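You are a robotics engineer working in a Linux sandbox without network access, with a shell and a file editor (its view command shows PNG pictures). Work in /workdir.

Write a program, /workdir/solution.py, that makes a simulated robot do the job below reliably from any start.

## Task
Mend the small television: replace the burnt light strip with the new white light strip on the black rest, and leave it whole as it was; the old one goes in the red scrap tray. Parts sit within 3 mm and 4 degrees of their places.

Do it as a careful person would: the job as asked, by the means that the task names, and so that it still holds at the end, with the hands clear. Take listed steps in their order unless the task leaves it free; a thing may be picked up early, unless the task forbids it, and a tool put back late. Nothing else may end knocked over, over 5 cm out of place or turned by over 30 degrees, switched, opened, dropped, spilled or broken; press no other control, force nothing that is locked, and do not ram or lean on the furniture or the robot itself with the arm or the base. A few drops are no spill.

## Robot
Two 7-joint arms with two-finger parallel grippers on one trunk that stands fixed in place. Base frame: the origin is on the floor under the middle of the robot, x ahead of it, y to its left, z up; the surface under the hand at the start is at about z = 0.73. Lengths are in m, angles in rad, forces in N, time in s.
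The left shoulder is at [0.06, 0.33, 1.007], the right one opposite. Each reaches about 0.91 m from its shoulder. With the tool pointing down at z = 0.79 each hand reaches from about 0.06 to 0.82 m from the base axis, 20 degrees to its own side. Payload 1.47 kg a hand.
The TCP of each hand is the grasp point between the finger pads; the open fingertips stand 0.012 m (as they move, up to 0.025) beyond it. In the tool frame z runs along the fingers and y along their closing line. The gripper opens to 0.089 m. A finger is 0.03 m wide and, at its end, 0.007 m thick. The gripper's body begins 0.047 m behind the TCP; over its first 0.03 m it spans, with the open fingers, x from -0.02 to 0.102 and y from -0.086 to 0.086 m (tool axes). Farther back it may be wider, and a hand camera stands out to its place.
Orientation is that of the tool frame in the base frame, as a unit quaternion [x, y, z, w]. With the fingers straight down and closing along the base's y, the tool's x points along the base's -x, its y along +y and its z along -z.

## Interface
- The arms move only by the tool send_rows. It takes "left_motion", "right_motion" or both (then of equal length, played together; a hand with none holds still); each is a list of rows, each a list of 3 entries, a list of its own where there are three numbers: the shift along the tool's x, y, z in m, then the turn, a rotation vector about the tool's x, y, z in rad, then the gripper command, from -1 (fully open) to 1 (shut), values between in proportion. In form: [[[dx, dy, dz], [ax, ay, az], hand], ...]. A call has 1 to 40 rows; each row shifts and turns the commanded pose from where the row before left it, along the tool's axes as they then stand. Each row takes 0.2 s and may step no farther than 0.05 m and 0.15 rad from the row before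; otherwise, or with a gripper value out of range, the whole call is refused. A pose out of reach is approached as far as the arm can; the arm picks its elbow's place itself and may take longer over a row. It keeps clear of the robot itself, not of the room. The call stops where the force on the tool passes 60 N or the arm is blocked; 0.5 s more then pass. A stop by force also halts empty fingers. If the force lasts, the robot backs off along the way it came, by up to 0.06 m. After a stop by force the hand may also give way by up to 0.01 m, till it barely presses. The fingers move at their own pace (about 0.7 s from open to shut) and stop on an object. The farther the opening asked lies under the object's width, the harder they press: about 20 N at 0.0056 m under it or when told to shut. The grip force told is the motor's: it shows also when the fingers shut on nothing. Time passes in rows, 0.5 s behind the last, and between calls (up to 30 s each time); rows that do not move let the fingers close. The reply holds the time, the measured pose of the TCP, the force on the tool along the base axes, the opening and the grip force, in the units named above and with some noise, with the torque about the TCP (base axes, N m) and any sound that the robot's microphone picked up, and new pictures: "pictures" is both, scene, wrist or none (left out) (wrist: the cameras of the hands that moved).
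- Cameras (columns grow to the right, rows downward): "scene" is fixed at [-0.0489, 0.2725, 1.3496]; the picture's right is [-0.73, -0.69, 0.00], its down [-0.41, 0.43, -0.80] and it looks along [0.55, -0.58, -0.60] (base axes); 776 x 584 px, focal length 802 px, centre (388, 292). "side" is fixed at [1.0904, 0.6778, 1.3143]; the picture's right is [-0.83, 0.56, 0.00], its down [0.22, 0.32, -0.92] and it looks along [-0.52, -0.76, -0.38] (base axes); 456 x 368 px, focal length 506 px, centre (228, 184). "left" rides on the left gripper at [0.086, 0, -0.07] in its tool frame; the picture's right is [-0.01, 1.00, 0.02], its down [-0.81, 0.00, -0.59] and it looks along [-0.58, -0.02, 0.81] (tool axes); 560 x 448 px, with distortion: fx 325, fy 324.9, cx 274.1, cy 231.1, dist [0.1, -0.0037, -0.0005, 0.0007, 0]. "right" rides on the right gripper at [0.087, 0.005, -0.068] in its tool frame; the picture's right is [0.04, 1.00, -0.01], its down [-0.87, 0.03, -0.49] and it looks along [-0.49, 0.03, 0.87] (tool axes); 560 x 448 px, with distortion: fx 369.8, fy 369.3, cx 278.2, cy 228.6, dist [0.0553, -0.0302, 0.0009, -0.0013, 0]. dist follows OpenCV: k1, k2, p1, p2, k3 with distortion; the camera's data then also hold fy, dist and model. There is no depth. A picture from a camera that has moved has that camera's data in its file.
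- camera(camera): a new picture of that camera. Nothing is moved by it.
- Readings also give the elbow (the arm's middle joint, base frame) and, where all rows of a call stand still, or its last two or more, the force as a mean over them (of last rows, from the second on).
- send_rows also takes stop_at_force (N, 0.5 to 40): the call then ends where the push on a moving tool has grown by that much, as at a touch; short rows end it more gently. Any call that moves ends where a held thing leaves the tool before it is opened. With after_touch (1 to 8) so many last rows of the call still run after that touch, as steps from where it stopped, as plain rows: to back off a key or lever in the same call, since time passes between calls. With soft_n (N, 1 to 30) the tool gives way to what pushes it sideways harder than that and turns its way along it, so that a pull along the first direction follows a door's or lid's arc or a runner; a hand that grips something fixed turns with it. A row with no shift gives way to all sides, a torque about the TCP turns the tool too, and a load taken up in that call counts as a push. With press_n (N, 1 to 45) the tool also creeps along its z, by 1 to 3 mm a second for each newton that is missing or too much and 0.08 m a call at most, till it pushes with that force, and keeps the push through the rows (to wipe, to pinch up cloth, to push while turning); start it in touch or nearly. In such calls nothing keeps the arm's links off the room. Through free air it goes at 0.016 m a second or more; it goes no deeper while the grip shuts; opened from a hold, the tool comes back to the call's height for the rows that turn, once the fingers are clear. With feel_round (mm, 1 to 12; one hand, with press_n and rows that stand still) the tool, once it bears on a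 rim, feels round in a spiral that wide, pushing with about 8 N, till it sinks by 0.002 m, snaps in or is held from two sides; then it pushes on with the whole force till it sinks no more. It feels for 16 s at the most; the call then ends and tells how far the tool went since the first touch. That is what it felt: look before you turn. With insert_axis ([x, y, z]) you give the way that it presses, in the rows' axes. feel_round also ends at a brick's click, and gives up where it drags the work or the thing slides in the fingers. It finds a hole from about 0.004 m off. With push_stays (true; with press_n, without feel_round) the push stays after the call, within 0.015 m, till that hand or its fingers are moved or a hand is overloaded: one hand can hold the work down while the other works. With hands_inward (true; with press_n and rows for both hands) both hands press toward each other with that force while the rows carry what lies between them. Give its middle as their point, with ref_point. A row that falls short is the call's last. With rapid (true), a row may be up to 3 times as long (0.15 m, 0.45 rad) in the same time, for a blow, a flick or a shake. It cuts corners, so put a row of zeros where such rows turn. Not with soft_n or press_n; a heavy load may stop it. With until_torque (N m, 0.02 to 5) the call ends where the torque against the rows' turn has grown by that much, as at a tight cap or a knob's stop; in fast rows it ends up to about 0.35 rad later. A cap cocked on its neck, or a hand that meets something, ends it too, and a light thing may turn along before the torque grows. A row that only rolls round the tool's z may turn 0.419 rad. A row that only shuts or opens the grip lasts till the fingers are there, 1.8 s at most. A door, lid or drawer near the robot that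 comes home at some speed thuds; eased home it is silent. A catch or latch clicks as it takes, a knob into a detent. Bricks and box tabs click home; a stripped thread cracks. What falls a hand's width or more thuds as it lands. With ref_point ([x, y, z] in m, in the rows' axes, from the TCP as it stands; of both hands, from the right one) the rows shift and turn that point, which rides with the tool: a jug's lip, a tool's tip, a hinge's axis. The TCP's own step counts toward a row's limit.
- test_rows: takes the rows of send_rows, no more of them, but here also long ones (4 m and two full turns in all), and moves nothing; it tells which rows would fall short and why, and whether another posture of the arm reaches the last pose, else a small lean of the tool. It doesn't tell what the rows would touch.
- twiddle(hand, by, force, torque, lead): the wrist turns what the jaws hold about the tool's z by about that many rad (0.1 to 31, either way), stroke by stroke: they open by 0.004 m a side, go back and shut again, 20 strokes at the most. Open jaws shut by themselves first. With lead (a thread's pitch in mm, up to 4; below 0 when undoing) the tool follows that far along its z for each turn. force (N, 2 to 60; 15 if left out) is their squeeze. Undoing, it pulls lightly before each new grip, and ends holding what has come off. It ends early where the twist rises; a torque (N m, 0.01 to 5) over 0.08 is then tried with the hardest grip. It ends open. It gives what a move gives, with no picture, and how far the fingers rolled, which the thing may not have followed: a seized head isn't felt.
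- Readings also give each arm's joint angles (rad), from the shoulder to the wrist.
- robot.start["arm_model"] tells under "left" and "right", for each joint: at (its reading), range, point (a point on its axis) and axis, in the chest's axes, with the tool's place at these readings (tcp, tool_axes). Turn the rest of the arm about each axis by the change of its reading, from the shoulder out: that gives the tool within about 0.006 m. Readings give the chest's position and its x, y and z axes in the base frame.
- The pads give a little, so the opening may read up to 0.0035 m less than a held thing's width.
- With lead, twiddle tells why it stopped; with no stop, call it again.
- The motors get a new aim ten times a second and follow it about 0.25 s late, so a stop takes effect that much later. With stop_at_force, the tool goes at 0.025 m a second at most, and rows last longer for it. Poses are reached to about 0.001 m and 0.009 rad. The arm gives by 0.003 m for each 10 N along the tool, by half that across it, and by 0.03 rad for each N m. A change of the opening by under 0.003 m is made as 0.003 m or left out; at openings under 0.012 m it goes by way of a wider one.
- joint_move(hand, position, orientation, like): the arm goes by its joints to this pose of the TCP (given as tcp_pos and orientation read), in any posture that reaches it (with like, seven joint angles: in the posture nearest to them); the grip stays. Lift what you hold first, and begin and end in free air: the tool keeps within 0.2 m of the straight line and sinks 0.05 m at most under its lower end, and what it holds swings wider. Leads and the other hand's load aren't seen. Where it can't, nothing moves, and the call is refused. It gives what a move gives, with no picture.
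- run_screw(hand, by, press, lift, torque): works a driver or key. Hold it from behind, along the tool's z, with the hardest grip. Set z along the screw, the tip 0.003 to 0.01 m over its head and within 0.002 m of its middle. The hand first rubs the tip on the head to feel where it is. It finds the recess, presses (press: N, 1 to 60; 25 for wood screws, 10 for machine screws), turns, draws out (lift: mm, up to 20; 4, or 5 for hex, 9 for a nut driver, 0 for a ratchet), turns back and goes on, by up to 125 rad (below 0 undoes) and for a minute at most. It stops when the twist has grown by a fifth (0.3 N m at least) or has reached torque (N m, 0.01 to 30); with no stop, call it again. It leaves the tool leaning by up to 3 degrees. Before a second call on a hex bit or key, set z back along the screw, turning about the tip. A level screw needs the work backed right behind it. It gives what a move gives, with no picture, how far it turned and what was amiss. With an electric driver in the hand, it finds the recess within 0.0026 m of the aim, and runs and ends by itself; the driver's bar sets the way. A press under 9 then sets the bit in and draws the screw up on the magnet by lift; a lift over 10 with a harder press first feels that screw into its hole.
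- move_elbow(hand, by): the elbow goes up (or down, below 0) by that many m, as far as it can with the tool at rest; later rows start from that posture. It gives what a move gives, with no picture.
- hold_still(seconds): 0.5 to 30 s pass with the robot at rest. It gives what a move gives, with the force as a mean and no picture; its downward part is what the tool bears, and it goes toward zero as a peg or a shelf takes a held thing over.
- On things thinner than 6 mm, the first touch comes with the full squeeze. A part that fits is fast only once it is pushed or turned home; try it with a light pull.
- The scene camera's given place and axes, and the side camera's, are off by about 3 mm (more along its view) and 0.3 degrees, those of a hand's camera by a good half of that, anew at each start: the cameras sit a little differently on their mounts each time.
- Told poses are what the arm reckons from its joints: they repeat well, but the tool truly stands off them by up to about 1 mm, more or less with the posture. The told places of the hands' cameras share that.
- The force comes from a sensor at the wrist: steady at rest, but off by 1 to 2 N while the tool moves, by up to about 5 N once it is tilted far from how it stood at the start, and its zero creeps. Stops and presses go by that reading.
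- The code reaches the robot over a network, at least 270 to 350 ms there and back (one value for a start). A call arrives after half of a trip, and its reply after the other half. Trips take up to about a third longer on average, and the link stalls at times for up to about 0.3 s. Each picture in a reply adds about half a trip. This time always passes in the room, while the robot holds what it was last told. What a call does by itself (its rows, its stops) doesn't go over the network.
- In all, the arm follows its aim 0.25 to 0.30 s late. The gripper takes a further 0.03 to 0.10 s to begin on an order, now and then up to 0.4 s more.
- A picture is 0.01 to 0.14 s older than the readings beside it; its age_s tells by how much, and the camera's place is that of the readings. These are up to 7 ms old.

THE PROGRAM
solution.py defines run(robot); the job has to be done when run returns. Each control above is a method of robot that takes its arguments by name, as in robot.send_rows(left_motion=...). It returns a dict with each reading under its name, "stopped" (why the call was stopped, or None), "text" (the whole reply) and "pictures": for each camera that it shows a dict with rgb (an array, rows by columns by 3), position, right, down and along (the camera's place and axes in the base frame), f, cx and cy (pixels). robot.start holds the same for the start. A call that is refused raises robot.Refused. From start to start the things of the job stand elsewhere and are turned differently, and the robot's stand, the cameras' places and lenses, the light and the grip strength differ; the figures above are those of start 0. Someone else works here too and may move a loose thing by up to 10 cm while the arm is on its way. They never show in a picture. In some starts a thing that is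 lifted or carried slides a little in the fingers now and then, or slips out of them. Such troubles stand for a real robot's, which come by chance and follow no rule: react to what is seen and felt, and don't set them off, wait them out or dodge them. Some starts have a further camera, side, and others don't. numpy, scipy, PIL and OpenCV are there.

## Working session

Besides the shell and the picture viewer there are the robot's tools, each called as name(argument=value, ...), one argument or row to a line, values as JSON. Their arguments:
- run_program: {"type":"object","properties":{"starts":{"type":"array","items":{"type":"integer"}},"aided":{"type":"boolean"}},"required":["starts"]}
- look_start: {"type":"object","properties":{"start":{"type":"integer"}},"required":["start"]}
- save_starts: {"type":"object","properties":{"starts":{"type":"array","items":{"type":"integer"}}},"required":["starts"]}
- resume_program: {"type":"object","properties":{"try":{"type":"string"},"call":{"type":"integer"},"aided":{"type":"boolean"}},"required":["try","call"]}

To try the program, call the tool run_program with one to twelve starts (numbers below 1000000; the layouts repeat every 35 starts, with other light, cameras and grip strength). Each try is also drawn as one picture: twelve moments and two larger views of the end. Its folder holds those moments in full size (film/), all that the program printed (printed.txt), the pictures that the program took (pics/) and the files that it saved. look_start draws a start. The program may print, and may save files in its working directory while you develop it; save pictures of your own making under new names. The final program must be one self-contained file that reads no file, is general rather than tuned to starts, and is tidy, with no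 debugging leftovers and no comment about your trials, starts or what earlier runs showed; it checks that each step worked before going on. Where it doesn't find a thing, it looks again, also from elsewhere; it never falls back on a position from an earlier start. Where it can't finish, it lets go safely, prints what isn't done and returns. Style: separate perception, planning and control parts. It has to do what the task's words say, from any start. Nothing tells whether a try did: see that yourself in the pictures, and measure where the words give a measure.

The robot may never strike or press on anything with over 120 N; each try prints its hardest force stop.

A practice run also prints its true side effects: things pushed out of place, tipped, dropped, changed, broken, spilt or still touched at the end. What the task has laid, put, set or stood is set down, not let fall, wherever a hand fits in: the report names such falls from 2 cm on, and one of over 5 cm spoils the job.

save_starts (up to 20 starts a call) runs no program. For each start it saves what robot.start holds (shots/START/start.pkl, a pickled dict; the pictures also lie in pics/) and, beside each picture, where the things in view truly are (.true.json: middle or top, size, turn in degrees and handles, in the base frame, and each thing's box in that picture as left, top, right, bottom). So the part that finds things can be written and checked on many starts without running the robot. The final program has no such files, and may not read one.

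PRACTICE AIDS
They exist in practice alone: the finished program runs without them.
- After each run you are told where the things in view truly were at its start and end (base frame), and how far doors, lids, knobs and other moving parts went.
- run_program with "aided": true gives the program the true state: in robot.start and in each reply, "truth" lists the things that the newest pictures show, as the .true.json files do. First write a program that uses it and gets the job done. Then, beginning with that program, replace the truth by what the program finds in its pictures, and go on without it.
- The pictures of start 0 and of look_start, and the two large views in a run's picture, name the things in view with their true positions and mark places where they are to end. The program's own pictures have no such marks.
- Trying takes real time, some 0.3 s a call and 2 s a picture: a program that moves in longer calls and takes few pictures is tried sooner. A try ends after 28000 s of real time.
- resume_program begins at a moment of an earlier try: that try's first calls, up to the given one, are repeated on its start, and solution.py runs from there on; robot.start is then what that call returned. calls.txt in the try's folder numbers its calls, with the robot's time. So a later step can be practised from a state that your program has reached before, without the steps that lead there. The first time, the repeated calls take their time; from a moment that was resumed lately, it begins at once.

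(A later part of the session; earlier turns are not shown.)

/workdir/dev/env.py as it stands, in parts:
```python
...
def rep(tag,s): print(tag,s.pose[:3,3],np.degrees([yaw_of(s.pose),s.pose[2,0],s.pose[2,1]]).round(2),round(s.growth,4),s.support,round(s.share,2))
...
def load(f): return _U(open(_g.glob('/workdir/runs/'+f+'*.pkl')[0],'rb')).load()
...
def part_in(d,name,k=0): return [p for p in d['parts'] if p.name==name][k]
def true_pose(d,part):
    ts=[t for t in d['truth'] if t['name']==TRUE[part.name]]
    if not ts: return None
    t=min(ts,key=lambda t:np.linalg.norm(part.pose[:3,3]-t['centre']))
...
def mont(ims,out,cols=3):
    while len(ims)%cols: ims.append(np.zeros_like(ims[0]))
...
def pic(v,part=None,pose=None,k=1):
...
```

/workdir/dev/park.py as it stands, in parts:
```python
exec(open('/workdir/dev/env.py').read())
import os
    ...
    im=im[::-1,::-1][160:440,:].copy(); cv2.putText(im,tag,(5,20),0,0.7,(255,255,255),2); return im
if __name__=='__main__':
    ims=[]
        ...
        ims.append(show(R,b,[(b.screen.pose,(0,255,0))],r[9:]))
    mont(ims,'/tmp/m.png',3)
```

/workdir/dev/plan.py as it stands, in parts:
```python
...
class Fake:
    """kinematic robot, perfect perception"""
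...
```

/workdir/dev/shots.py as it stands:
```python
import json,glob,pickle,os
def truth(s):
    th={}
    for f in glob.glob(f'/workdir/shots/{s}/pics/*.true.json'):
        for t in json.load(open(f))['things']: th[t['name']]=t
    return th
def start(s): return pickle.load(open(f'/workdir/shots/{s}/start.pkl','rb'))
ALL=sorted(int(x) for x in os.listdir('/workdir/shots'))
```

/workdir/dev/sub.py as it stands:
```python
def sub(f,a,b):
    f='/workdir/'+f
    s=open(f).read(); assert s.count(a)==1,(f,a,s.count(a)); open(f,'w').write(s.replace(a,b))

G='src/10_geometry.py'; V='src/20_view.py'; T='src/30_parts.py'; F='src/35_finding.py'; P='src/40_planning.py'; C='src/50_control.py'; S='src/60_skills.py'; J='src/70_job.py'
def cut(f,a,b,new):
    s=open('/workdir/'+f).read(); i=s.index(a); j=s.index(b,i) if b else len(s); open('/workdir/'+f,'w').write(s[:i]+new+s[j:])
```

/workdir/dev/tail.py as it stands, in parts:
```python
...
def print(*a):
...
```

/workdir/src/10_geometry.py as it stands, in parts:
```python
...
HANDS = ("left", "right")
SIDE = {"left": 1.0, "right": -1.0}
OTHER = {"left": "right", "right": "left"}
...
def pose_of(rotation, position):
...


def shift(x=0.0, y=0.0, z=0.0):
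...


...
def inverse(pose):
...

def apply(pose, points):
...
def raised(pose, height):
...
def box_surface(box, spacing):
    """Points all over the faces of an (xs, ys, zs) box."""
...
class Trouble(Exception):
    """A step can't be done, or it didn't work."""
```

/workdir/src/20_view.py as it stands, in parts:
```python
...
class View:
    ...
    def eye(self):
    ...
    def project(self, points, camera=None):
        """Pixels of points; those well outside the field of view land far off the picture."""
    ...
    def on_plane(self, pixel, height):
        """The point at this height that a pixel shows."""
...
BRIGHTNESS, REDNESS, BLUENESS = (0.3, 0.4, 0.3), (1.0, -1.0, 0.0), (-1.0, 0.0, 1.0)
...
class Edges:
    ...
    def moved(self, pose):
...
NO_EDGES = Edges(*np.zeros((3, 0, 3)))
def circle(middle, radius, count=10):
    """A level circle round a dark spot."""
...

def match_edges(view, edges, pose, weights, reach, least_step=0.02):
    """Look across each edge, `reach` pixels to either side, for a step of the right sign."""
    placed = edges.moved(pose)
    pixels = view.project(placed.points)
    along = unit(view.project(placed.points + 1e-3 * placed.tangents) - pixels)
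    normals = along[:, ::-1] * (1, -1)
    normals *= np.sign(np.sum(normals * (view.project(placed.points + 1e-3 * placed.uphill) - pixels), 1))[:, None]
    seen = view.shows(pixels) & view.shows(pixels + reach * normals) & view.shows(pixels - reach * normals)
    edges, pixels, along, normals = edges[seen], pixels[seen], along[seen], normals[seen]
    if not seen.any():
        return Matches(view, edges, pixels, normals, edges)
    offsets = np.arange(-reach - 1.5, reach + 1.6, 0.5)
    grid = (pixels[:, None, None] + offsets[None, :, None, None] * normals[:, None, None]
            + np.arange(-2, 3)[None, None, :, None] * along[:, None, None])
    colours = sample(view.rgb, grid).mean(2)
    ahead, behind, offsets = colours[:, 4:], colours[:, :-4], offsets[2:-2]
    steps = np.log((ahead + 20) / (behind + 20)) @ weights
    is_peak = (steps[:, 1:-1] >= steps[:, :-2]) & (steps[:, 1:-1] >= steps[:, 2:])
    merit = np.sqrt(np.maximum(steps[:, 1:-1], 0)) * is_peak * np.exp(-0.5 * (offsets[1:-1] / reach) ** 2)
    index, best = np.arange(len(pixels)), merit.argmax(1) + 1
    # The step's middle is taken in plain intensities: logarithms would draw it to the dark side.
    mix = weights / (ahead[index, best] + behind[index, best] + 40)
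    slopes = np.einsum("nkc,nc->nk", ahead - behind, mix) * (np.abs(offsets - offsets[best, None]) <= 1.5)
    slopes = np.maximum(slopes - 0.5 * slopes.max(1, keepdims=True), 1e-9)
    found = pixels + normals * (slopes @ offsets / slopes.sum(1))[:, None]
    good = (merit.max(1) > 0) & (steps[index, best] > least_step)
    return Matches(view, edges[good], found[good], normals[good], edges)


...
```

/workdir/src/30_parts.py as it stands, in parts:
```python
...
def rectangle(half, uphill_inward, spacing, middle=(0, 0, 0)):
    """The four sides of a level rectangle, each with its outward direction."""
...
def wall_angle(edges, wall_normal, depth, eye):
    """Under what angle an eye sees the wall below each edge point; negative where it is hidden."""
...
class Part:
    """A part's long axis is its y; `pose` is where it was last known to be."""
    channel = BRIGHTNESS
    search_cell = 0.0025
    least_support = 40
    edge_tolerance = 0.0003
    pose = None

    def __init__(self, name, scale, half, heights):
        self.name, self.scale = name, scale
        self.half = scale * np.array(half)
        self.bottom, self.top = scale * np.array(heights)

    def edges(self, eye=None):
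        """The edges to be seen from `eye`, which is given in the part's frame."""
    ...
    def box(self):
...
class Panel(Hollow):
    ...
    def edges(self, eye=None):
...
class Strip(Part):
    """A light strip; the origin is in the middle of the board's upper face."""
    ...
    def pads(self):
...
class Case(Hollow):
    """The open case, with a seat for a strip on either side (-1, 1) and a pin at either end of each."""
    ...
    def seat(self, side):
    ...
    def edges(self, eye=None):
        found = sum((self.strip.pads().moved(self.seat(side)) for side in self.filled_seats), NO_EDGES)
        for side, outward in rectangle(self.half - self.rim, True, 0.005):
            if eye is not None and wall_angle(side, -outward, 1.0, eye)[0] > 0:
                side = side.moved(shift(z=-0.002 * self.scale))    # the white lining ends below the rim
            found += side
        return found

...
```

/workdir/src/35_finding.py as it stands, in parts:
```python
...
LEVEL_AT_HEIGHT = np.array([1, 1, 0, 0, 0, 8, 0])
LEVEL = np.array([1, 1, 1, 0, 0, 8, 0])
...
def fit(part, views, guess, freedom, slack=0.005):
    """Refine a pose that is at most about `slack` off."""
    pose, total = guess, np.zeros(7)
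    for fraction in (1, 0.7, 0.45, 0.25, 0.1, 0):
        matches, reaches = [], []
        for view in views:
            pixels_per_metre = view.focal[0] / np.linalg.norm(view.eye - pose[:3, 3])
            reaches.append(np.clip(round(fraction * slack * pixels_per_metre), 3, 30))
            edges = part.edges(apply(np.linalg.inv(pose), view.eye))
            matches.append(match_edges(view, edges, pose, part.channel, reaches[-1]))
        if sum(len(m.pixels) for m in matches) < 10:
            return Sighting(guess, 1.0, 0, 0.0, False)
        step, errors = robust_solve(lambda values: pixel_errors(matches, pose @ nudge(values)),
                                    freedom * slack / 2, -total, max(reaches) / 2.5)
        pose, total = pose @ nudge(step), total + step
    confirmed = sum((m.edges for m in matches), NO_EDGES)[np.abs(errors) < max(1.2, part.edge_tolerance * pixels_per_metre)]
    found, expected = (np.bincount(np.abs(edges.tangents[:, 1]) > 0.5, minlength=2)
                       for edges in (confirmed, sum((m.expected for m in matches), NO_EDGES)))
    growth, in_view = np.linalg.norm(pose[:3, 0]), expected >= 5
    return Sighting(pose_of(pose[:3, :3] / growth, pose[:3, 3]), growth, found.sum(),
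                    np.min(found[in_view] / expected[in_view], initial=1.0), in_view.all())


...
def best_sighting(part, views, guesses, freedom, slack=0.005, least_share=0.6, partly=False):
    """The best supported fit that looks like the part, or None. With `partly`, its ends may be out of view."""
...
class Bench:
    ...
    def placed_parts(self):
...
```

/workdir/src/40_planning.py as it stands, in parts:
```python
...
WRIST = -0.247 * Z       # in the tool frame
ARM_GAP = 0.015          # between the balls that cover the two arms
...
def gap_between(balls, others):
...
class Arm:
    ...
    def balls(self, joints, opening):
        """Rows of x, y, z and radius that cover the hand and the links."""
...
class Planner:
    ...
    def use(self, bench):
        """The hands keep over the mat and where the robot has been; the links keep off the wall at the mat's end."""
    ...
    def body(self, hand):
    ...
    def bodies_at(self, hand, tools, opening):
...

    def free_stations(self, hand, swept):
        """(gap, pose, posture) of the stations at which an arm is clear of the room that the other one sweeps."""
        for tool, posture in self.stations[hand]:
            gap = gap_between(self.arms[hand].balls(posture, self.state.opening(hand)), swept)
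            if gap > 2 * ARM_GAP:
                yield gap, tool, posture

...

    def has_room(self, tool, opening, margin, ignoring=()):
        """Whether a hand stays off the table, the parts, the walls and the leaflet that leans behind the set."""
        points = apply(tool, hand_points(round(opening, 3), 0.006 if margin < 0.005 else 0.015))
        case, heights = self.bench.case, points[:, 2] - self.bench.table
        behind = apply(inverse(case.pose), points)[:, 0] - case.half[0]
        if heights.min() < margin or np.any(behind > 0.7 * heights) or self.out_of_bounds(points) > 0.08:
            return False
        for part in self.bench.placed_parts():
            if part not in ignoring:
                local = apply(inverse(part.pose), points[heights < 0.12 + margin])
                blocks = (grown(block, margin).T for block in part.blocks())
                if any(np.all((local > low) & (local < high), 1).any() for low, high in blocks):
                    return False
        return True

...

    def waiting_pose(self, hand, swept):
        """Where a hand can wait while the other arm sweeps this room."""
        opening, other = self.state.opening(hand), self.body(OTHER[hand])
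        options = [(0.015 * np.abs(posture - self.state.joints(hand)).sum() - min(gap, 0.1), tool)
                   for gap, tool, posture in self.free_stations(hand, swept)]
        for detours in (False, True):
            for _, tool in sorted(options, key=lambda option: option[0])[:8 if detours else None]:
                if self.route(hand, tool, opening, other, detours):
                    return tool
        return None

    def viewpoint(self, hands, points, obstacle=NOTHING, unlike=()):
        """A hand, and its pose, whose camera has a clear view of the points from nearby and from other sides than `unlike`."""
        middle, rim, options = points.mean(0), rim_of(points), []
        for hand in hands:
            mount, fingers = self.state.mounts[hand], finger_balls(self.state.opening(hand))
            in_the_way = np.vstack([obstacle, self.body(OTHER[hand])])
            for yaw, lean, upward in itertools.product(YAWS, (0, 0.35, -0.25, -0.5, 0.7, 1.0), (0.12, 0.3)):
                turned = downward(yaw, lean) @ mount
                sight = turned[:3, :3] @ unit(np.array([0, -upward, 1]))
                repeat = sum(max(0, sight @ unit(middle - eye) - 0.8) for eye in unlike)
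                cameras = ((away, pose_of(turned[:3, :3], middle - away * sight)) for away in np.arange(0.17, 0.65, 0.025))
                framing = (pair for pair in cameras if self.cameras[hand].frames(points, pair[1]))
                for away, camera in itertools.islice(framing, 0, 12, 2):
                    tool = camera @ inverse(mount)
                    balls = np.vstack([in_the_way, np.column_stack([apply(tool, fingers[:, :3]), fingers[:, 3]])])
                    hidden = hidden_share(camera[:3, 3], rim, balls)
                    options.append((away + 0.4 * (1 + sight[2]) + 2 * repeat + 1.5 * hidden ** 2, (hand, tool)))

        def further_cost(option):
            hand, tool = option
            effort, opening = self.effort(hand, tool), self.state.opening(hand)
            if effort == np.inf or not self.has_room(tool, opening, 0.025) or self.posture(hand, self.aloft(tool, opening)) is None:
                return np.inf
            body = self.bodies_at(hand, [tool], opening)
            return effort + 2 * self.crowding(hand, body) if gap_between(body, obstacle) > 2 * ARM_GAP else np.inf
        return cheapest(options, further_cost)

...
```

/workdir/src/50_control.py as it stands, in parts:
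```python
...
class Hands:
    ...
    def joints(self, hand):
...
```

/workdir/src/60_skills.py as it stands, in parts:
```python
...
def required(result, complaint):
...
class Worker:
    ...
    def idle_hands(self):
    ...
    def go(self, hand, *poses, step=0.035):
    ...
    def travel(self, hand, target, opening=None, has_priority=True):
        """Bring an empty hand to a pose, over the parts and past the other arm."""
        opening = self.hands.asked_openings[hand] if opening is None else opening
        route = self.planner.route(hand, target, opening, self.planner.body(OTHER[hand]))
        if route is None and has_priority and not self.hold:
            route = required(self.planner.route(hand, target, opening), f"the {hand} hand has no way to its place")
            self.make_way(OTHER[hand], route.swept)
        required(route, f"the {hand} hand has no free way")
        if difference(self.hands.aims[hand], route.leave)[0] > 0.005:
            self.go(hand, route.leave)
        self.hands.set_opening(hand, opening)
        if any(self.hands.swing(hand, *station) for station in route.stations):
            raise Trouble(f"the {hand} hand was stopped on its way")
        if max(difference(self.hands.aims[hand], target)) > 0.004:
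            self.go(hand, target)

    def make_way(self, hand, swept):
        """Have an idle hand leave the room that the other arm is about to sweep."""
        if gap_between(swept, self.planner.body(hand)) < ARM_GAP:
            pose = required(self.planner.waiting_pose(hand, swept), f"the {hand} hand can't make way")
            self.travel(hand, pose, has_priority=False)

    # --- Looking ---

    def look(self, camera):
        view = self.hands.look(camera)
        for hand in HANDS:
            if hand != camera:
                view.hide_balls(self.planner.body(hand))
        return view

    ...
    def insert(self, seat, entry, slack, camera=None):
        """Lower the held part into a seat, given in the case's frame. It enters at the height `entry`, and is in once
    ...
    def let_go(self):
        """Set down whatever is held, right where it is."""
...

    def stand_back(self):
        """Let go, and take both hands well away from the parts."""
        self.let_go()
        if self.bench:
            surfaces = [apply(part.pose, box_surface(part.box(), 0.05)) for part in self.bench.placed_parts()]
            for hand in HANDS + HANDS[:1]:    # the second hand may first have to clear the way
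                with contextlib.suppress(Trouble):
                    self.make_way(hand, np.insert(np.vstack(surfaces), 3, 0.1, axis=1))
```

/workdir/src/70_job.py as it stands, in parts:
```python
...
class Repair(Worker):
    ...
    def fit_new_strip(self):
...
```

```bash
cd /workdir && python - <<'E'
exec(open('dev/sub.py').read())
cut(P,"    def free_stations(self","    def has_room(",'''    def station_gaps(self, hand, room):
        """(gap, pose, posture) of each station, with the gap that an arm waiting there leaves to a room."""
        for tool, posture in self.stations[hand]:
            yield gap_between(self.arms[hand].balls(posture, self.state.opening(hand)), room), tool, posture

    def crowding(self, hand, room):
        """A cost if the other arm has to leave this room; infinite if it has nowhere to go."""
        if gap_between(room, self.body(OTHER[hand])) > 2 * ARM_GAP:
            return 0.0
        return next((cost for least, cost in ((0.11, 0.05), (0.05, 0.3))
                     if any(gap > least for gap, _, _ in self.station_gaps(OTHER[hand], room))), np.inf)

''')
cut(P,"    def waiting_pose(self","        for detours in (False, True)",'''    def waiting_pose(self, hand, swept):
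        """Where a hand can best wait while the other arm sweeps this room; None if it can't do better than it stands."""
        opening, other, now = self.state.opening(hand), self.body(OTHER[hand]), gap_between(self.body(hand), swept)
        options = [(0.015 * np.abs(posture - self.state.joints(hand)).sum() - min(gap, 0.1) - 20 * min(gap, 2 * ARM_GAP), tool)
                   for gap, tool, posture in self.station_gaps(hand, swept) if gap > now + 0.005]
''')
sub(P,'''            body = self.bodies_at(hand, [tool], opening)
            return effort + 2 * self.crowding(hand, body) if''','''            body, across = self.bodies_at(hand, [tool], opening), max(0, -SIDE[hand] * apply(tool, WRIST)[1])
            return effort + 0.5 * across + 2 * self.crowding(hand, body) if''')
cut(S,"        route = self.planner.route(hand, target, opening, self.planner.body(OTHER[hand]))","        required(route, f\"the {hand} hand has no free way\")",'''        route = self.planner.route(hand, target, opening, self.planner.body(OTHER[hand]))
        if route is None and has_priority and not self.hold:
            wished = required(self.planner.route(hand, target, opening), f"the {hand} hand has no way to its place")
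            self.draw_back(OTHER[hand], wished.swept)
            route = self.planner.route(hand, target, opening, self.planner.body(OTHER[hand]))
''')
cut(S,"    def make_way(self","    # --- Looking",'''    def draw_back(self, hand, room):
        """Have an idle hand leave a room as best it can; whether it is clear of it."""
        if gap_between(room, self.planner.body(hand)) < ARM_GAP:
            pose = self.planner.waiting_pose(hand, room)
            if pose is not None:
                self.travel(hand, pose, has_priority=False)
        return gap_between(room, self.planner.body(hand)) >= ARM_GAP

    def make_way(self, hand, swept):
        """Have an idle hand leave the room that the other arm is about to sweep."""
        if not self.draw_back(hand, swept):
            raise Trouble(f"the {hand} hand can't make way")

''')
cut(S,"    def stand_back(self",None,'''    def stand_back(self):
        """Let go, and take both hands well away from the parts and from each other."""
        self.let_go()
        if self.bench:
            surfaces = [apply(part.pose, box_surface(part.box(), 0.05)) for part in self.bench.placed_parts()]
            for hand in HANDS * 2:    # one hand may first have to clear the way for the other
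                with contextlib.suppress(Trouble):
                    near = np.vstack(surfaces + [self.planner.body(OTHER[hand])[:, :3]])
                    self.draw_back(hand, np.insert(near, 3, 0.1, axis=1))
''')
E
cat > /tmp/a.py <<'E'
exec(open('/workdir/dev/plan.py').read().split("def trial")[0])
R=load('039_start15/state8_'+sys.argv[1]); f=Fake(15); f.r=dict(R.hands.readings); R.hands.robot=f; f.R=R; f.n=100
R.track=lambda *a,**k:True
if len(sys.argv)>2: R.stand_back(); print([R.hands.tool(h)[:3,3] for h in HANDS])
t=time.time(); R.fit_new_strip(); print(f.log,time.time()-t)
E
export OMP_NUM_THREADS=1; python /tmp/a.py 126; python /tmp/a.py 129;  python /tmp/a.py 129 s
```

```text
['jr', 'cr', 'jr', 'jl', 'cl', 'cl', 'cl', 'cl', 'cl'] 3.363541841506958
['jr', 'cr', 'jr', 'jl', 'cl', 'cl', 'cl', 'cl', 'cl'] 3.520385503768921
[array([ 0.5851, -0.2172,  0.7925]), array([ 0.4716, -0.0819,  1.0904])]
['cr', 'jr', 'jl', 'jl', 'cl', 'cl', 'cl', 'cl', 'cl'] 1.344787836074829
```

```bash
cd /workdir && python - <<'E'
exec(open('dev/sub.py').read())
sub(P,"    def viewpoint(self",'''    def resting_pose(self, hand):
        """A station high above the table and straight ahead of the hand's shoulder."""
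        ahead, joints = self.arms[hand].shoulder + (0.3, 0, 0.1), self.state.joints(hand)
        return min(self.stations[hand], key=lambda station: np.linalg.norm(station[0][:3, 3] - ahead)
                   + 0.015 * np.abs(station[1] - joints).sum())[0]

    def viewpoint(self''')
cut(S,"    def stand_back(self",None,'''    def stand_back(self):
        """Let go, and take both hands well away from the parts and from each other."""
        self.let_go()
        for hand in self.idle_hands() if self.bench else ():
            with contextlib.suppress(Trouble):
                self.travel(hand, self.planner.resting_pose(hand))
''')
E
export OMP_NUM_THREADS=1; python /tmp/a.py 129 s;  python /tmp/a.py 126 s; for d in runs/039_*; do echo $d; grep -E "saw case|MISSED case" $d/log.txt | awk '{ if ($0 ~ / 0\.[0-8][0-9] moved/) print }' | cut -c1-150; done
```

```text
[array([0.3601, 0.3361, 1.0703]), array([ 0.3605, -0.3241,  1.0704])]
['jl', 'jl', 'jr', 'cr', 'jr', 'jl', 'cl', 'cl', 'cl', 'cl', 'cl'] 1.1158921718597412
[array([0.3601, 0.3361, 1.0703]), array([ 0.3595, -0.3238,  1.0699])]
['jl', 'jl', 'jr', 'cr', 'jr', 'jl', 'cl', 'cl', 'cl', 'cl', 'cl'] 1.1272859573364258
runs/039_start11
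     saw case [0.6243 0.1062 0.7732] [-3.2  0.   0. ] size 0.9879 n104 0.86 moved [-0.6 -1.   0.2] ERR [ 0.3  0.2 -0.6] -0.2
     saw case [0.6242 0.1045 0.7739] [-2.9  0.   0. ] size 0.9879 n249 0.88 moved [-0.2 -1.6  0.7] ERR [-0.8 -0.5  0.2] 0.1
runs/039_start12
     saw case [0.7219 0.1194 0.763 ] [5.5 0.  0. ] size 1.0669 n259 0.89 moved [ 1.2 -0.9  1. ] ERR [ 0.9 -0.6  1.7] 0.5
runs/039_start15
     saw case [0.7082 0.1403 0.7671] [32.2 -0.   0. ] size 0.9672 n99 0.88 moved [-0.9  0.9 -0. ] ERR [ 0.2  0.3 -0.3] 0.2
runs/039_start18
     saw case [0.5882 0.0322 0.767 ] [-3.8 -0.   0. ] size 0.9935 n96 0.71 moved [0.1 4.5 0.2] ERR [0.2 3.2 0.1] 0.2
runs/039_start19
     saw case [0.6771 0.1312 0.7779] [17.7 -0.   0. ] size 1.0175 n89 0.86 moved [1.3 0.2 0.7] ERR [ 0.1 -0.8 -0.4] -0.3
     saw case [0.6766 0.1317 0.7776] [17.7 -0.   0. ] size 1.0175 n104 0.81 moved [-0.7  0.7 -0.2] ERR [-0.4 -0.3 -0.7] -0.3
runs/039_start20
runs/039_start21
     saw case [ 0.6525 -0.0025  0.7738] [-5.7  0.  -0. ] size 0.9533 n55 0.83 moved [0.9 0.8 1.3] ERR [-0.5  0.5 -0.4] 0.3
     saw case [ 0.653  -0.0035  0.7737] [-5.8  0.  -0. ] size 0.9533 n107 0.78 moved [ 0.6 -0.6  0.1] ERR [-0.  -0.5 -0.4] 0.2
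runs/039_start22
     saw case [0.5683 0.032  0.7717] [-1.3 -0.  -0. ] size 0.9562 n98 0.85 moved [-0.4  0.1  0.1] ERR [-0.7  1.  -1.4] -0.3
runs/039_start23
runs/039_start24
     saw case [0.6949 0.1834 0.7631] [32.8 -0.   0. ] size 0.9693 n84 0.86 moved [0.5 0.3 0.2] ERR [-0.1 -0.6  0.7] -0.2
     saw case [0.6942 0.1812 0.7637] [33.1 -0.   0. ] size 0.9693 n232 0.88 moved [-1.3 -1.8  1.4] ERR [-1.8 -1.8  1.3] 0.1
runs/039_start25
     saw case [0.5558 0.1222 0.77  ] [11.1  0.   0. ] size 1.0635 n143 0.89 moved [-0.  -1.4  0.4] ERR [ 0.8 -1.8 -2.2] 0.1
     saw case [0.5554 0.123  0.7701] [11.1  0.   0. ] size 1.0635 n110 0.87 moved [-0.4  0.8  0.1] ERR [ 0.4 -1.  -2.1] 0.1
     MISSED case [0.5537 0.1268 0.7701] [10.9  0.   0. ] size 1.0635 n99 0.70 moved [-1.   3.2  0. ] ERR [-0.3  2.8 -2.1] -0.1
     saw case [0.5537 0.1268 0.7701] [10.9 -0.   0. ] size 1.0635 n99 0.70 moved [ 0.1 -0.2  0. ] ERR [-0.3  2.8 -2.1] -0.1
     saw case [0.5528 0.1272 0.7706] [10.7 -0.   0. ] size 1.0635 n250 0.88 moved [-1.   2.9  0.5] ERR [-1.2  2.2 -1.6] -0.3
runs/039_start26
     saw case [0.6692 0.1053 0.7691] [12.8 -0.   0. ] size 0.9528 n95 0.80 moved [-0.7  1.2 -0. ] ERR [-0.8 -0.7  0. ] -0.2
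```

```bash
cd /workdir && python - <<'E'
exec(open('/workdir/dev/env.py').read())
ims=[]
for f in ('039_start18/v138','039_start25/v141','037_start6/v145','039_start25/v146'):
    try: d=load(f)
    except IndexError: continue
    v=d['view']; c=part_in(d,'case'); T=true_pose(d,c); T[2,3]=c.pose[2,3]
    s=best_sighting(c,[v],[c.pose],LEVEL,0.006,0.5); rep(f,s); rep('  from truth',fit(c,[v],T,LEVEL,0.002))
    im=pic(v,c,T,k=2)
    for p in v.project(apply(s.pose,c.edges(apply(inverse(s.pose),v.eye)).points)): cv2.circle(im,tuple(np.rint(p*2+0.5).astype(int).tolist()),1,(0,0,255),-1)
    ims.append(im)
mont(ims,'/tmp/m.png',2)
E
```

```text
039_start18/v138 [0.5882 0.0322 0.767 ] [-3.84 -0.    0.  ] 1.0 96 0.71
  from truth [0.588  0.0291 0.767 ] [-3.85 -0.    0.  ] 1.0 98 0.69
039_start25/v141 [0.5537 0.1268 0.7701] [10.87  0.    0.  ] 1.0 99 0.7
  from truth [0.5543 0.1234 0.7701] [10.81 -0.    0.  ] 1.0 106 0.82
037_start6/v145 [0.4875 0.049  0.7619] [ 0.51 -0.    0.  ] 1.0 117 0.85
  from truth [0.4875 0.049  0.7619] [ 0.5 -0.  -0. ] 1.0 117 0.85
```

View /tmp/m.png

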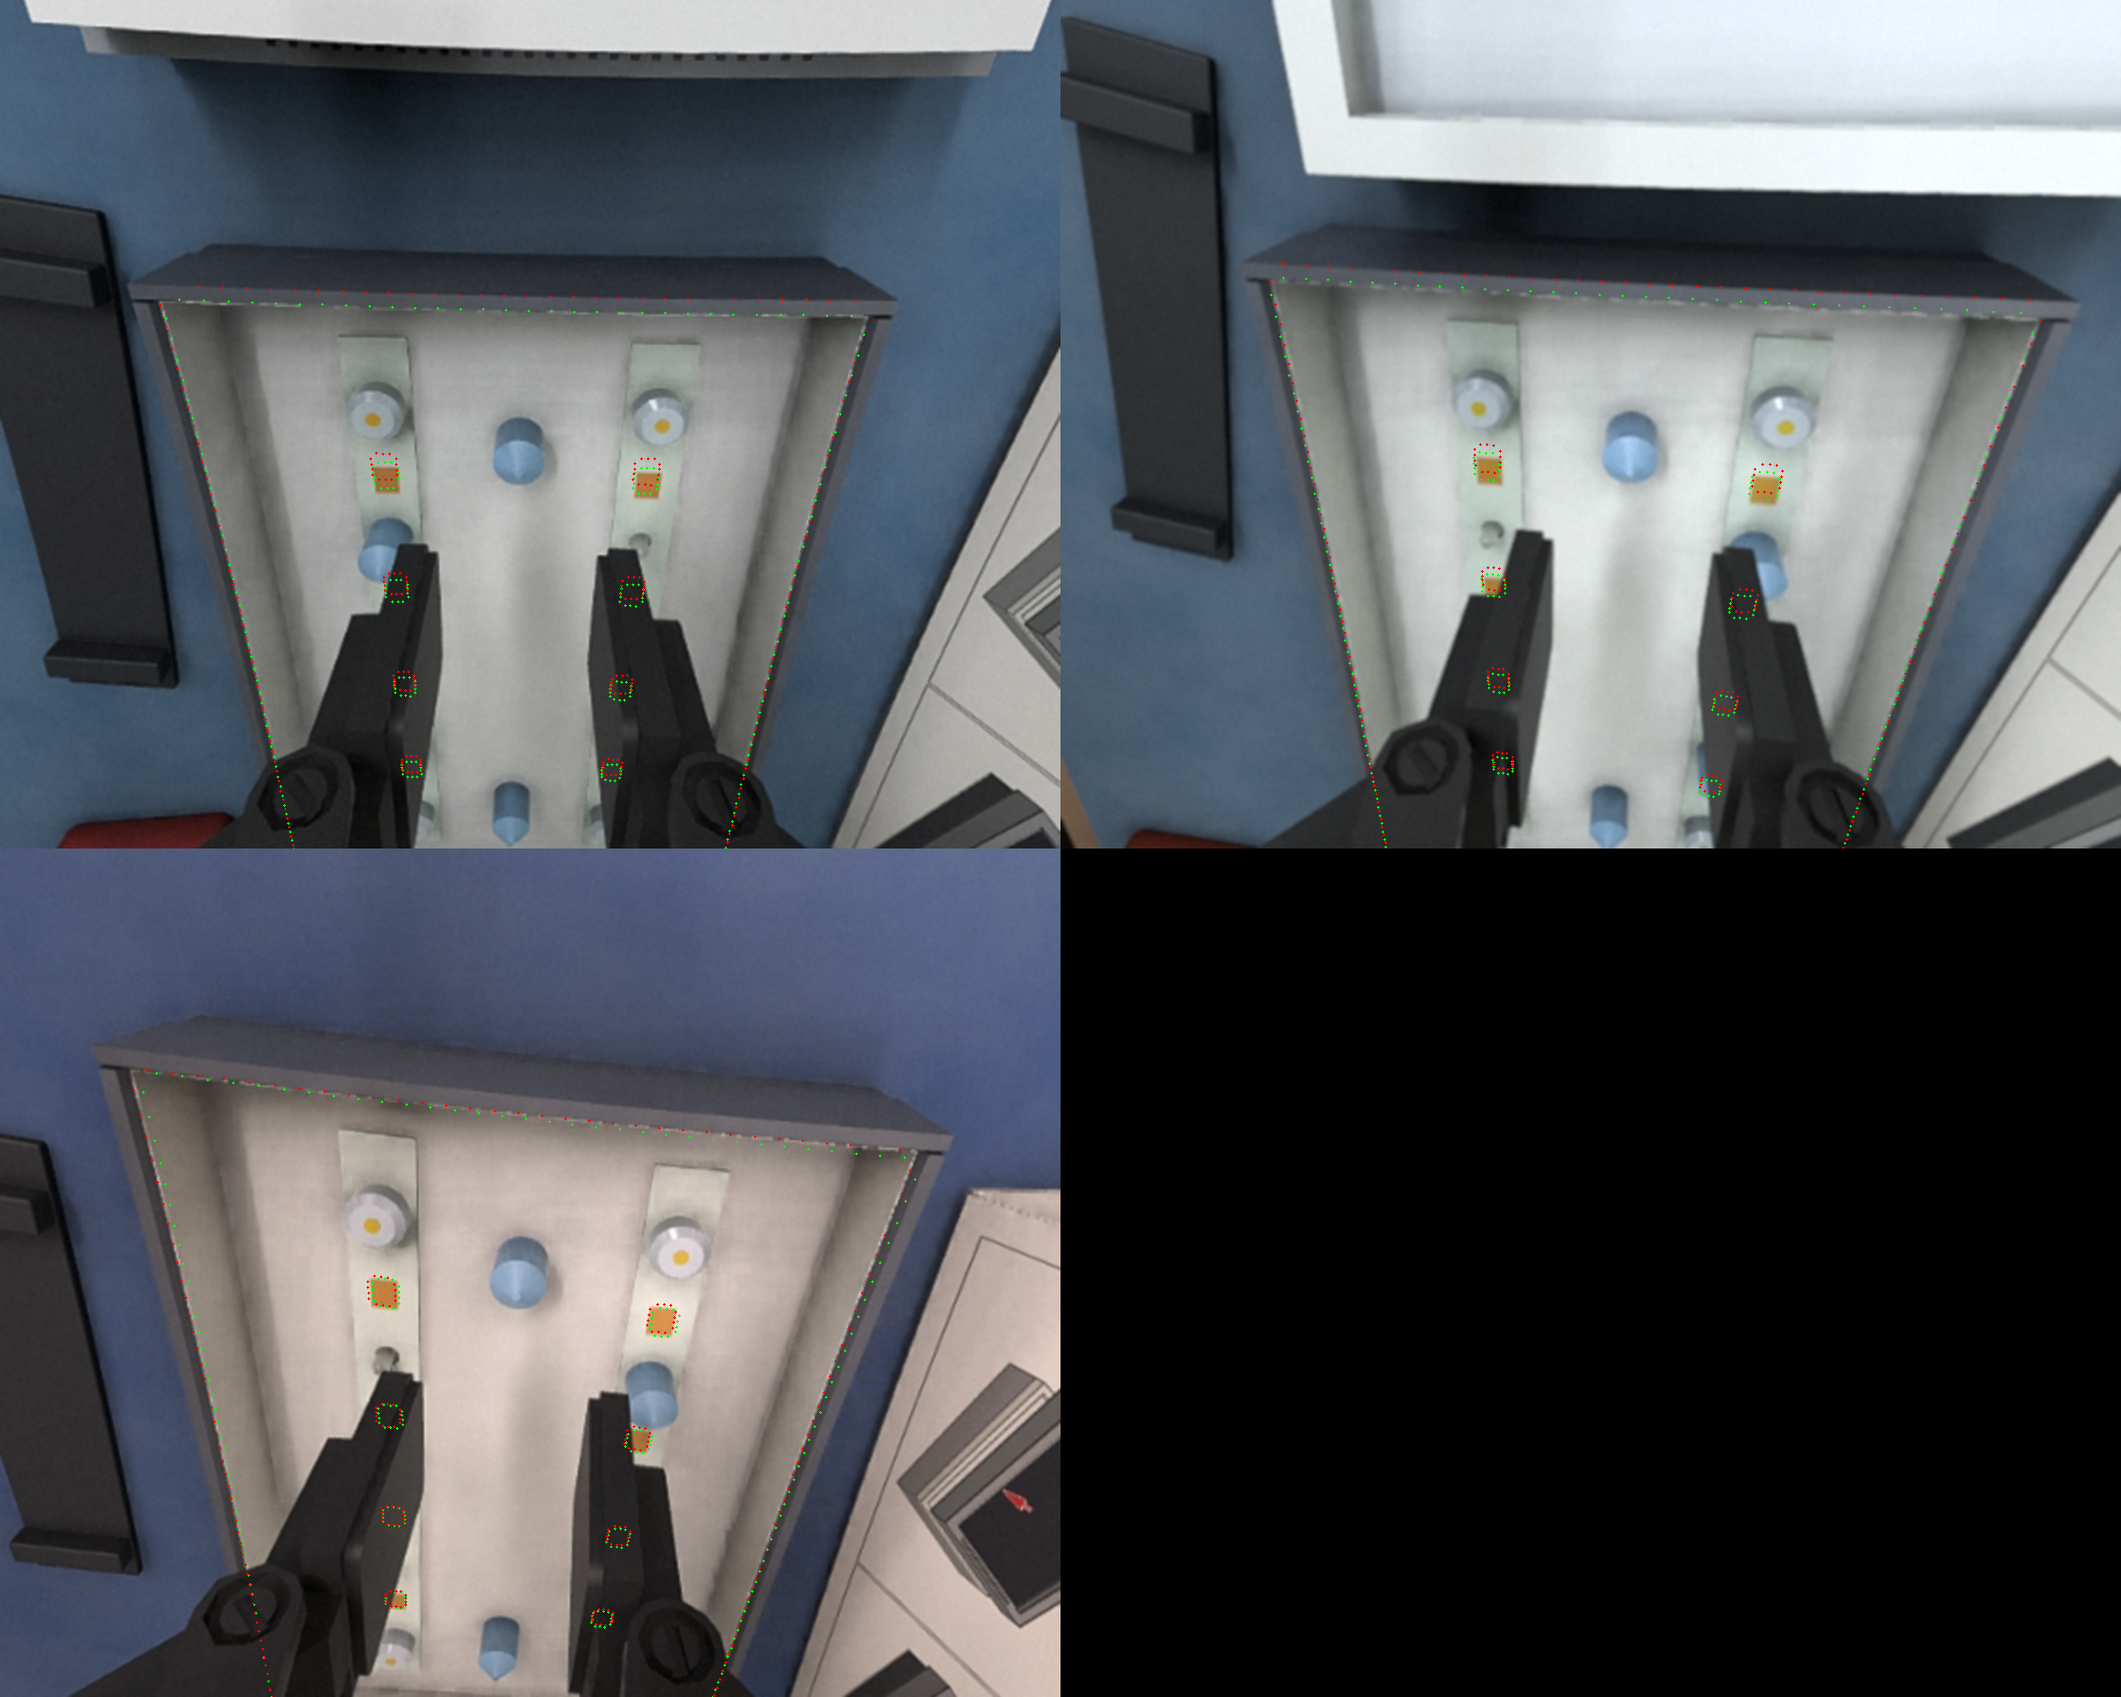

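```bash
cd /workdir && python - <<'E'
exec(open('dev/sub.py').read())
sub(V,"def match_edges(view, edges, pose, weights, reach, least_step=0.02):","def match_edges(view, edges, pose, weights, reach, least_step):")
sub(F,"part.channel, reaches[-1]))","part.channel, reaches[-1], part.least_step))")
sub(T,"""    search_cell = 0.0025
    least_support = 40
""","""    search_cell = 0.0025
    least_step = 0.02    # of the channel across an edge
    least_support = 40
""")
sub(T,"""    search_cell = 0.002
    least_support = 20
""","""    search_cell = 0.002
    least_step = 0.13
    least_support = 20
""")
E
cat > dev/casebench.py <<'E'
exec(open('/workdir/dev/env.py').read())
import re
items=[]
for r in sorted(_g.glob('/workdir/runs/03[79]_*'))+sorted(_g.glob('/workdir/runs/04*')):
    step=0
    for l in open(r+'/log.txt'):
        if l.startswith('== step'): step=int(l.split()[2])
        m=re.match(r'  (\d+) look',l)
        if m: n=int(m[1])
        if step in (9,10) and 'saw post' in l:
            d=load(r.split('/')[-1]+'/v%03d'%n); items.append((r.split('/')[-1],step,n,d))
def edges_variant(sp_long,sp_end,dots):
    def edges(self,eye=None):
        e=self.strip.pads()
        if dots: e=sum((circle(y*self.scale*Y+self.strip.top*Z,0.00195*self.scale) for y in Strip.LENSES),e)
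        found=sum((e.moved(self.seat(s)) for s in self.filled_seats),NO_EDGES)
        for k,sp in enumerate((sp_long,sp_end)):
            for side,outward in list(rectangle(self.half-self.rim,True,sp))[2*k:2*k+2]:
                if eye is not None and wall_angle(side,-outward,1.0,eye)[0]>0: side=side.moved(shift(z=-0.002*self.scale))
                found+=side
        return found
    return edges
def bench(tag,verbose=False):
    out=[]
    for r,step,n,d in items:
        v=d['view']; c=part_in(d,'case'); T=true_pose(d,c)
        if T is None: continue
        post=min((p for p in d['parts'] if p.name=='post'),key=lambda p:np.linalg.norm(p.pose[:2,3]-v.tool[:2,3]))
        s=best_sighting(c,[v],[c.pose],LEVEL,0.006,0.5); ps=best_sighting(post,[v],[raised(post.pose,s.pose[2,3]-c.pose[2,3]) if s else post.pose],LEVEL_AT_HEIGHT,0.006,0.5,True)
        if not s or not ps: print('miss',r,n,bool(s)); continue
        side=1; end=1 if step==9 else -1
        Tp=pose_of(s.pose[:3,:3],T[:3,3]); pin=shift(y=end*0.045*c.scale)
        e=((s.pose@pin)[:3,3]-ps.pose[:3,3])-((Tp@pin)[:3,3]-true_pose(d,post)[:3,3]); e=v.tool[:3,:3].T@(e*(1,1,0))
        a=v.tool[:3,:3].T@((s.pose-Tp)[:3,3]*(1,1,0))
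        out.append((*(1000*e[:2]),1000*a[1],s.share))
        if verbose and (abs(e[0])>0.0012 or s.share<0.8): print('   ',r,step,n,np.round(out[-1],2))
    out=np.array(out); print(tag,len(out),'mean',out.mean(0).round(2),'sd',out.std(0).round(2),'max',np.abs(out).max(0).round(2),'min share',out[:,3].min().round(2))
if __name__=='__main__':
    Case.least_step=0.02; bench('old')
    Case.least_step=0.13; bench('step',True)
    for a in ((0.005,0.012,0),(0.008,0.008,1),(0.005,0.015,1)):
        Case.edges=edges_variant(*a); bench(a,True)
E
python dev/casebench.py
```

```text
old 44 mean [ 0.92 -0.08 -0.08  0.94] sd [1.11 0.45 0.68 0.1 ] max [4.15 1.1  1.85 1.  ] min share 0.7
    037_start10 10 149 [ 0.61 -0.51 -0.2   0.7 ]
    037_start6 9 145 [ 1.61 -0.28 -0.47  0.68]
    037_start6 10 172 [1.22 0.32 0.41 1.  ]
    037_start8 9 146 [1.99 0.8  0.32 0.68]
    037_start9 9 127 [0.65 0.39 0.26 0.68]
    039_start18 9 138 [ 3.28 -0.28 -0.07  0.71]
    039_start18 9 176 [ 4.15 -0.02  0.13  0.71]
    039_start18 9 179 [ 4.14 -0.02 -0.01  0.71]
    039_start19 9 135 [ 4.35 -0.55 -0.49  0.72]
    039_start21 9 155 [ 0.68 -0.1   0.03  0.74]
    039_start22 10 155 [ 1.3  -0.85 -0.49  1.  ]
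    039_start23 9 156 [1.59 0.67 0.46 1.  ]
    039_start25 9 141 [ 3.91 -0.38  0.2   0.7 ]
    039_start26 9 143 [ 4.61 -0.37 -1.06  0.59]
step 44 mean [ 1.06 -0.07 -0.08  0.91] sd [1.33 0.45 0.68 0.13] max [4.61 1.1  1.85 1.  ] min share 0.59
    037_start10 10 149 [ 0.59 -0.47 -0.16  0.52]
    037_start6 9 145 [ 0.78 -0.3  -0.49  0.57]
    037_start8 9 146 [1.58 0.88 0.4  0.83]
    037_start9 9 127 [0.28 0.42 0.29 0.7 ]
    039_start11 10 153 [ 0.99 -0.03 -0.34  0.76]
    039_start18 9 138 [ 3.29 -0.28 -0.07  0.52]
    039_start18 9 176 [ 4.15 -0.02  0.13  0.52]
    039_start18 9 179 [ 4.15 -0.02 -0.01  0.52]
    039_start19 9 135 [ 0.11 -0.48 -0.42  0.52]
    039_start21 9 155 [ 0.63 -0.05  0.08  0.73]
    039_start22 10 155 [ 1.34 -0.85 -0.49  1.  ]
    039_start23 9 156 [1.61 0.67 0.46 1.  ]
    039_start25 9 141 [-0.16 -0.31  0.26  0.56]
    039_start26 9 143 [ 0.94 -0.37 -1.07  0.54]
(0.005, 0.012, 0) 44 mean [ 0.72 -0.07 -0.08  0.88] sd [1.02 0.46 0.68 0.18] max [4.15 1.11 1.9  1.  ] min share 0.52
    037_start10 10 149 [ 0.57 -0.51 -0.2   0.5 ]
    037_start6 9 145 [ 0.88 -0.37 -0.55  0.66]
    037_start8 9 146 [1.1  1.11 0.63 0.61]
    037_start9 9 127 [0.35 0.47 0.33 0.79]
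miss 039_start18 138 False
    039_start18 9 176 [-0.5  -0.01  0.14  0.51]
    039_start18 9 179 [-0.51  0.03  0.04  0.51]
    039_start19 9 135 [ 0.08 -0.42 -0.36  0.56]
    039_start21 9 155 [-0.58 -0.17 -0.04  0.61]
    039_start22 10 155 [ 1.32 -0.65 -0.29  1.  ]
    039_start23 9 156 [1.61 0.69 0.48 1.  ]
    039_start25 9 141 [-0.23 -0.21  0.36  0.55]
    039_start26 9 143 [ 0.93 -0.35 -1.05  0.55]
(0.008, 0.008, 1) 43 mean [ 0.39 -0.05 -0.07  0.88] sd [0.6  0.5  0.69 0.17] max [1.61 1.28 1.78 1.  ] min share 0.5
    037_start10 10 149 [-0.75 -0.44 -0.14  0.58]
    037_start13 10 161 [-0.08  0.09 -1.11  0.67]
    037_start5 10 140 [-0.74  0.08  1.89  0.65]
    037_start6 9 145 [ 0.64 -0.33 -0.52  0.71]
    037_start8 9 146 [1.04 1.02 0.53 0.72]
    037_start9 9 127 [0.2  0.41 0.28 0.74]
    039_start11 10 153 [-0.06 -0.03 -0.34  0.67]
    039_start18 9 138 [-1.33 -0.25 -0.04  0.67]
    039_start18 9 176 [-0.5  -0.01  0.14  0.67]
    039_start18 9 179 [-0.53  0.02  0.03  0.67]
    039_start19 9 135 [ 0.05 -0.47 -0.41  0.7 ]
    039_start20 10 166 [-1.7   0.03  0.28  0.69]
    039_start21 9 155 [-0.62 -0.13 -0.    0.71]
    039_start22 10 155 [ 1.37 -0.74 -0.38  1.  ]
    039_start23 9 156 [1.63 0.66 0.45 1.  ]
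    039_start25 9 141 [-0.33 -0.29  0.29  0.68]
    039_start26 9 143 [ 0.88 -0.37 -1.07  0.7 ]
(0.005, 0.015, 1) 44 mean [ 0.21 -0.07 -0.08  0.88] sd [0.71 0.47 0.68 0.15] max [1.7  1.14 1.89 1.  ] min share 0.58
```

```bash
cd /workdir && cat > /tmp/a.py <<'E'
exec(open('/workdir/dev/casebench.py').read().split("if __name__")[0])
import matplotlib; matplotlib.use('Agg'); import matplotlib.pyplot as plt
its=[]
for r in sorted(_g.glob('/workdir/runs/03[79]_*')):
    for l in open(r+'/log.txt'):
        m=re.match(r'  (\d+) look',l)
        if m: n=int(m[1])
        if 'saw case' in l: its.append((r.split('/')[-1],n))
Case.edges=edges_variant(0.005,1,0); pts=[]
for r,n in its:
    d=load(r+'/v%03d'%n); v=d['view']; c=part_in(d,'case'); T=true_pose(d,c)
    if T is None: continue
    s=fit(c,[v],pose_of(c.pose[:3,:3],T[:3,3]),LEVEL,0.003)
    if s.share<0.7: continue
    for side,outward in rectangle(c.half-c.rim,True,0.005):
        m=match_edges(v,side,s.pose,BRIGHTNESS,7,0.25)
        if len(m.pixels)<12: continue
        q=apply(inverse(s.pose),np.array([v.on_plane(p,s.pose[2,3]) for p in m.pixels])); eye=apply(inverse(s.pose),v.eye)
        pts.append((abs(outward[1]),(eye-side.points[0])@outward/eye[2],1000*np.median((q-m.edges.points)@outward)))
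pts=np.array(pts); f,a=plt.subplots(1,2,figsize=(14,6))
for k in (0,1): a[k].plot(*pts[pts[:,0]==k,1:].T,'.'); a[k].grid()
plt.savefig('/tmp/m.png')
E
python /tmp/a.py && echo ok
```

```text
Traceback (most recent call last):
  File "/tmp/a.py", line 2, in <module>
    import matplotlib; matplotlib.use('Agg'); import matplotlib.pyplot as plt
    ^^^^^^^^^^^^^^^^^
ModuleNotFoundError: No module named 'matplotlib'
```

```bash
cd /workdir && sed -i '/matplotlib/d; /^pts=np.array/,$d' /tmp/a.py && cat >> /tmp/a.py <<'E'
pts=np.array(pts)
for k in (0,1):
    p=pts[pts[:,0]==k]; print('end' if k else 'long')
    for a,b in zip((-3,-1.5,-1,-.7,-.5,-.3,-.15,0,.15,.3,.5),(-1.5,-1,-.7,-.5,-.3,-.15,0,.15,.3,.5,2)):
        q=p[(p[:,1]>=a)&(p[:,1]<b)]
        if len(q): print('  tan %.2f n%d offset med %.2f q %s'%(q[:,1].mean(),len(q),np.median(q[:,2]),np.quantile(q[:,2],[.1,.9]).round(2)))
E
python /tmp/a.py
```

```text
long
  tan -1.78 n1 offset med -4.31 q [-4.31 -4.31]
  tan -1.07 n10 offset med -2.25 q [-2.63 -2.16]
  tan -0.86 n82 offset med -1.64 q [-2.17 -1.43]
  tan -0.59 n191 offset med -1.15 q [-1.36 -1.02]
  tan -0.37 n129 offset med -0.73 q [-0.92 -0.56]
  tan -0.26 n83 offset med -0.55 q [-0.67 -0.38]
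  tan -0.07 n16 offset med -0.10 q [-0.26  0.03]
  tan 0.05 n13 offset med 0.14 q [-0.1   3.12]
  tan 0.24 n2 offset med 0.19 q [0.13 0.24]
  tan 0.40 n6 offset med 2.20 q [0.1  2.22]
  tan 0.93 n2 offset med 0.56 q [-0.06  1.18]
end
  tan -1.93 n28 offset med -3.49 q [-4.71  4.18]
  tan -1.14 n54 offset med -2.40 q [-2.91 -1.85]
  tan -0.88 n14 offset med -2.06 q [-2.37  3.34]
  tan -0.57 n48 offset med -1.15 q [-1.59 -0.77]
  tan -0.44 n50 offset med -1.05 q [-1.43 -0.69]
  tan -0.08 n7 offset med -0.16 q [-0.36  1.84]
  tan 0.07 n21 offset med 0.29 q [-0.09  3.9 ]
  tan 0.24 n12 offset med 0.50 q [0.3  1.01]
  tan 0.35 n21 offset med 0.91 q [0.55 3.44]
  tan 0.70 n4 offset med 3.99 q [1.46 4.27]
```

```bash
cd /workdir && python - <<'E'
exec(open('dev/sub.py').read())
sub(V,"reach, least_step):","reach, least_step=0.02):")
sub(F,"part.channel, reaches[-1], part.least_step))","part.channel, reaches[-1]))")
sub(T,"    least_step = 0.02    # of the channel across an edge\n","")
sub(T,"    least_step = 0.13\n","")
sub(T,'''        for side, outward in rectangle(self.half - self.rim, True, 0.005):
            if eye is not None and wall_angle(side, -outward, 1.0, eye)[0] > 0:
                side = side.moved(shift(z=-0.002 * self.scale))    # the white lining ends below the rim
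''','''        for side, outward in rectangle(self.half - self.rim, True, 0.008):
            if eye is not None and (outward[1] or wall_angle(side, -outward, 1.0, eye)[0] > 0):
                side = side.moved(shift(z=-0.002 * self.scale))    # the short walls and the white lining end lower
''')
E
cat > /tmp/b.py <<'E'
exec(open('/workdir/dev/casebench.py').read().split("if __name__")[0])
bench('new',True)
its=[]
for r in sorted(_g.glob('/workdir/runs/03[79]_*')):
    for l in open(r+'/log.txt'):
        m=re.match(r'  (\d+) look',l)
        if m: n=int(m[1])
        if 'saw case' in l: its.append((r.split('/')[-1],n))
out=[]
for r,n in its:
    d=load(r+'/v%03d'%n); v=d['view']; c=part_in(d,'case'); T=true_pose(d,c)
    if T is None: continue
    s=best_sighting(c,[v],[c.pose],LEVEL,0.006,0.5,True)
    if not s: print('miss',r,n); continue
    out.append((*1000*(inverse(s.pose)@T)[:3,3],s.share,s.support))
    if s.share<0.8 or np.abs(out[-1][:2]).max()>2.2: print(r,n,np.round(out[-1],2))
print(np.mean(out,0),np.std(out,0),np.min(out,0))
E
python /tmp/b.py
```

```text
    037_start8 9 146 [1.36 0.85 0.36 0.97]
    039_start20 10 166 [ 1.94 -0.03  0.22  0.59]
    039_start22 10 155 [ 1.3  -0.8  -0.44  1.  ]
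    039_start23 9 156 [1.59 0.69 0.48 1.  ]
    039_start25 9 141 [ 3.28 -0.36  0.22  0.59]
new 44 mean [ 0.44 -0.07 -0.07  0.97] sd [0.75 0.47 0.68 0.09] max [3.28 1.09 1.83 1.  ] min share 0.59
037_start13 81 [ -0.95  -2.51   1.78   1.   144.  ]
037_start13 92 [-0.33 -2.34  1.7   1.   84.  ]
037_start13 136 [ 0.22 -3.    1.33  0.89 73.  ]
037_start13 138 [ 0.03 -2.66  1.55  1.   45.  ]
037_start13 140 [-0.12 -2.49  1.56  1.   43.  ]
037_start13 145 [-0.6  -2.41  1.33  1.   86.  ]
037_start13 161 [-1.07 -2.67  1.73  1.   82.  ]
037_start15 84 [-0.45 -2.69  0.38  0.6  62.  ]
037_start5 90 [ -1.43   2.25  -0.75   1.   120.  ]
037_start5 155 [  0.7    2.3   -0.35   0.98 206.  ]
039_start20 92 [ -0.96  -2.37   0.8    0.99 139.  ]
039_start20 103 [-0.54 -2.53  1.    1.   82.  ]
039_start20 166 [ 0.22  0.5   1.19  0.59 66.  ]
039_start20 178 [ -0.01  -3.21   3.1    0.99 210.  ]
039_start22 170 [  2.64  -3.31   1.97   0.95 186.  ]
039_start23 99 [-0.3   2.26  0.65  1.   92.  ]
039_start23 189 [ -3.03  -0.65   1.7    0.97 218.  ]
039_start24 165 [  2.26   0.61  -1.24   0.83 174.  ]
039_start25 141 [-0.22 -2.1   2.15  0.59 67.  ]
039_start25 184 [  0.96  -4.16   2.18   0.88 192.  ]
[  0.1796  -0.1782   0.5759   0.9797 109.4466] [ 0.6955  1.1118  0.7704  0.0515 46.3615] [-3.0282 -4.1642 -1.238   0.5882 27.    ]
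```

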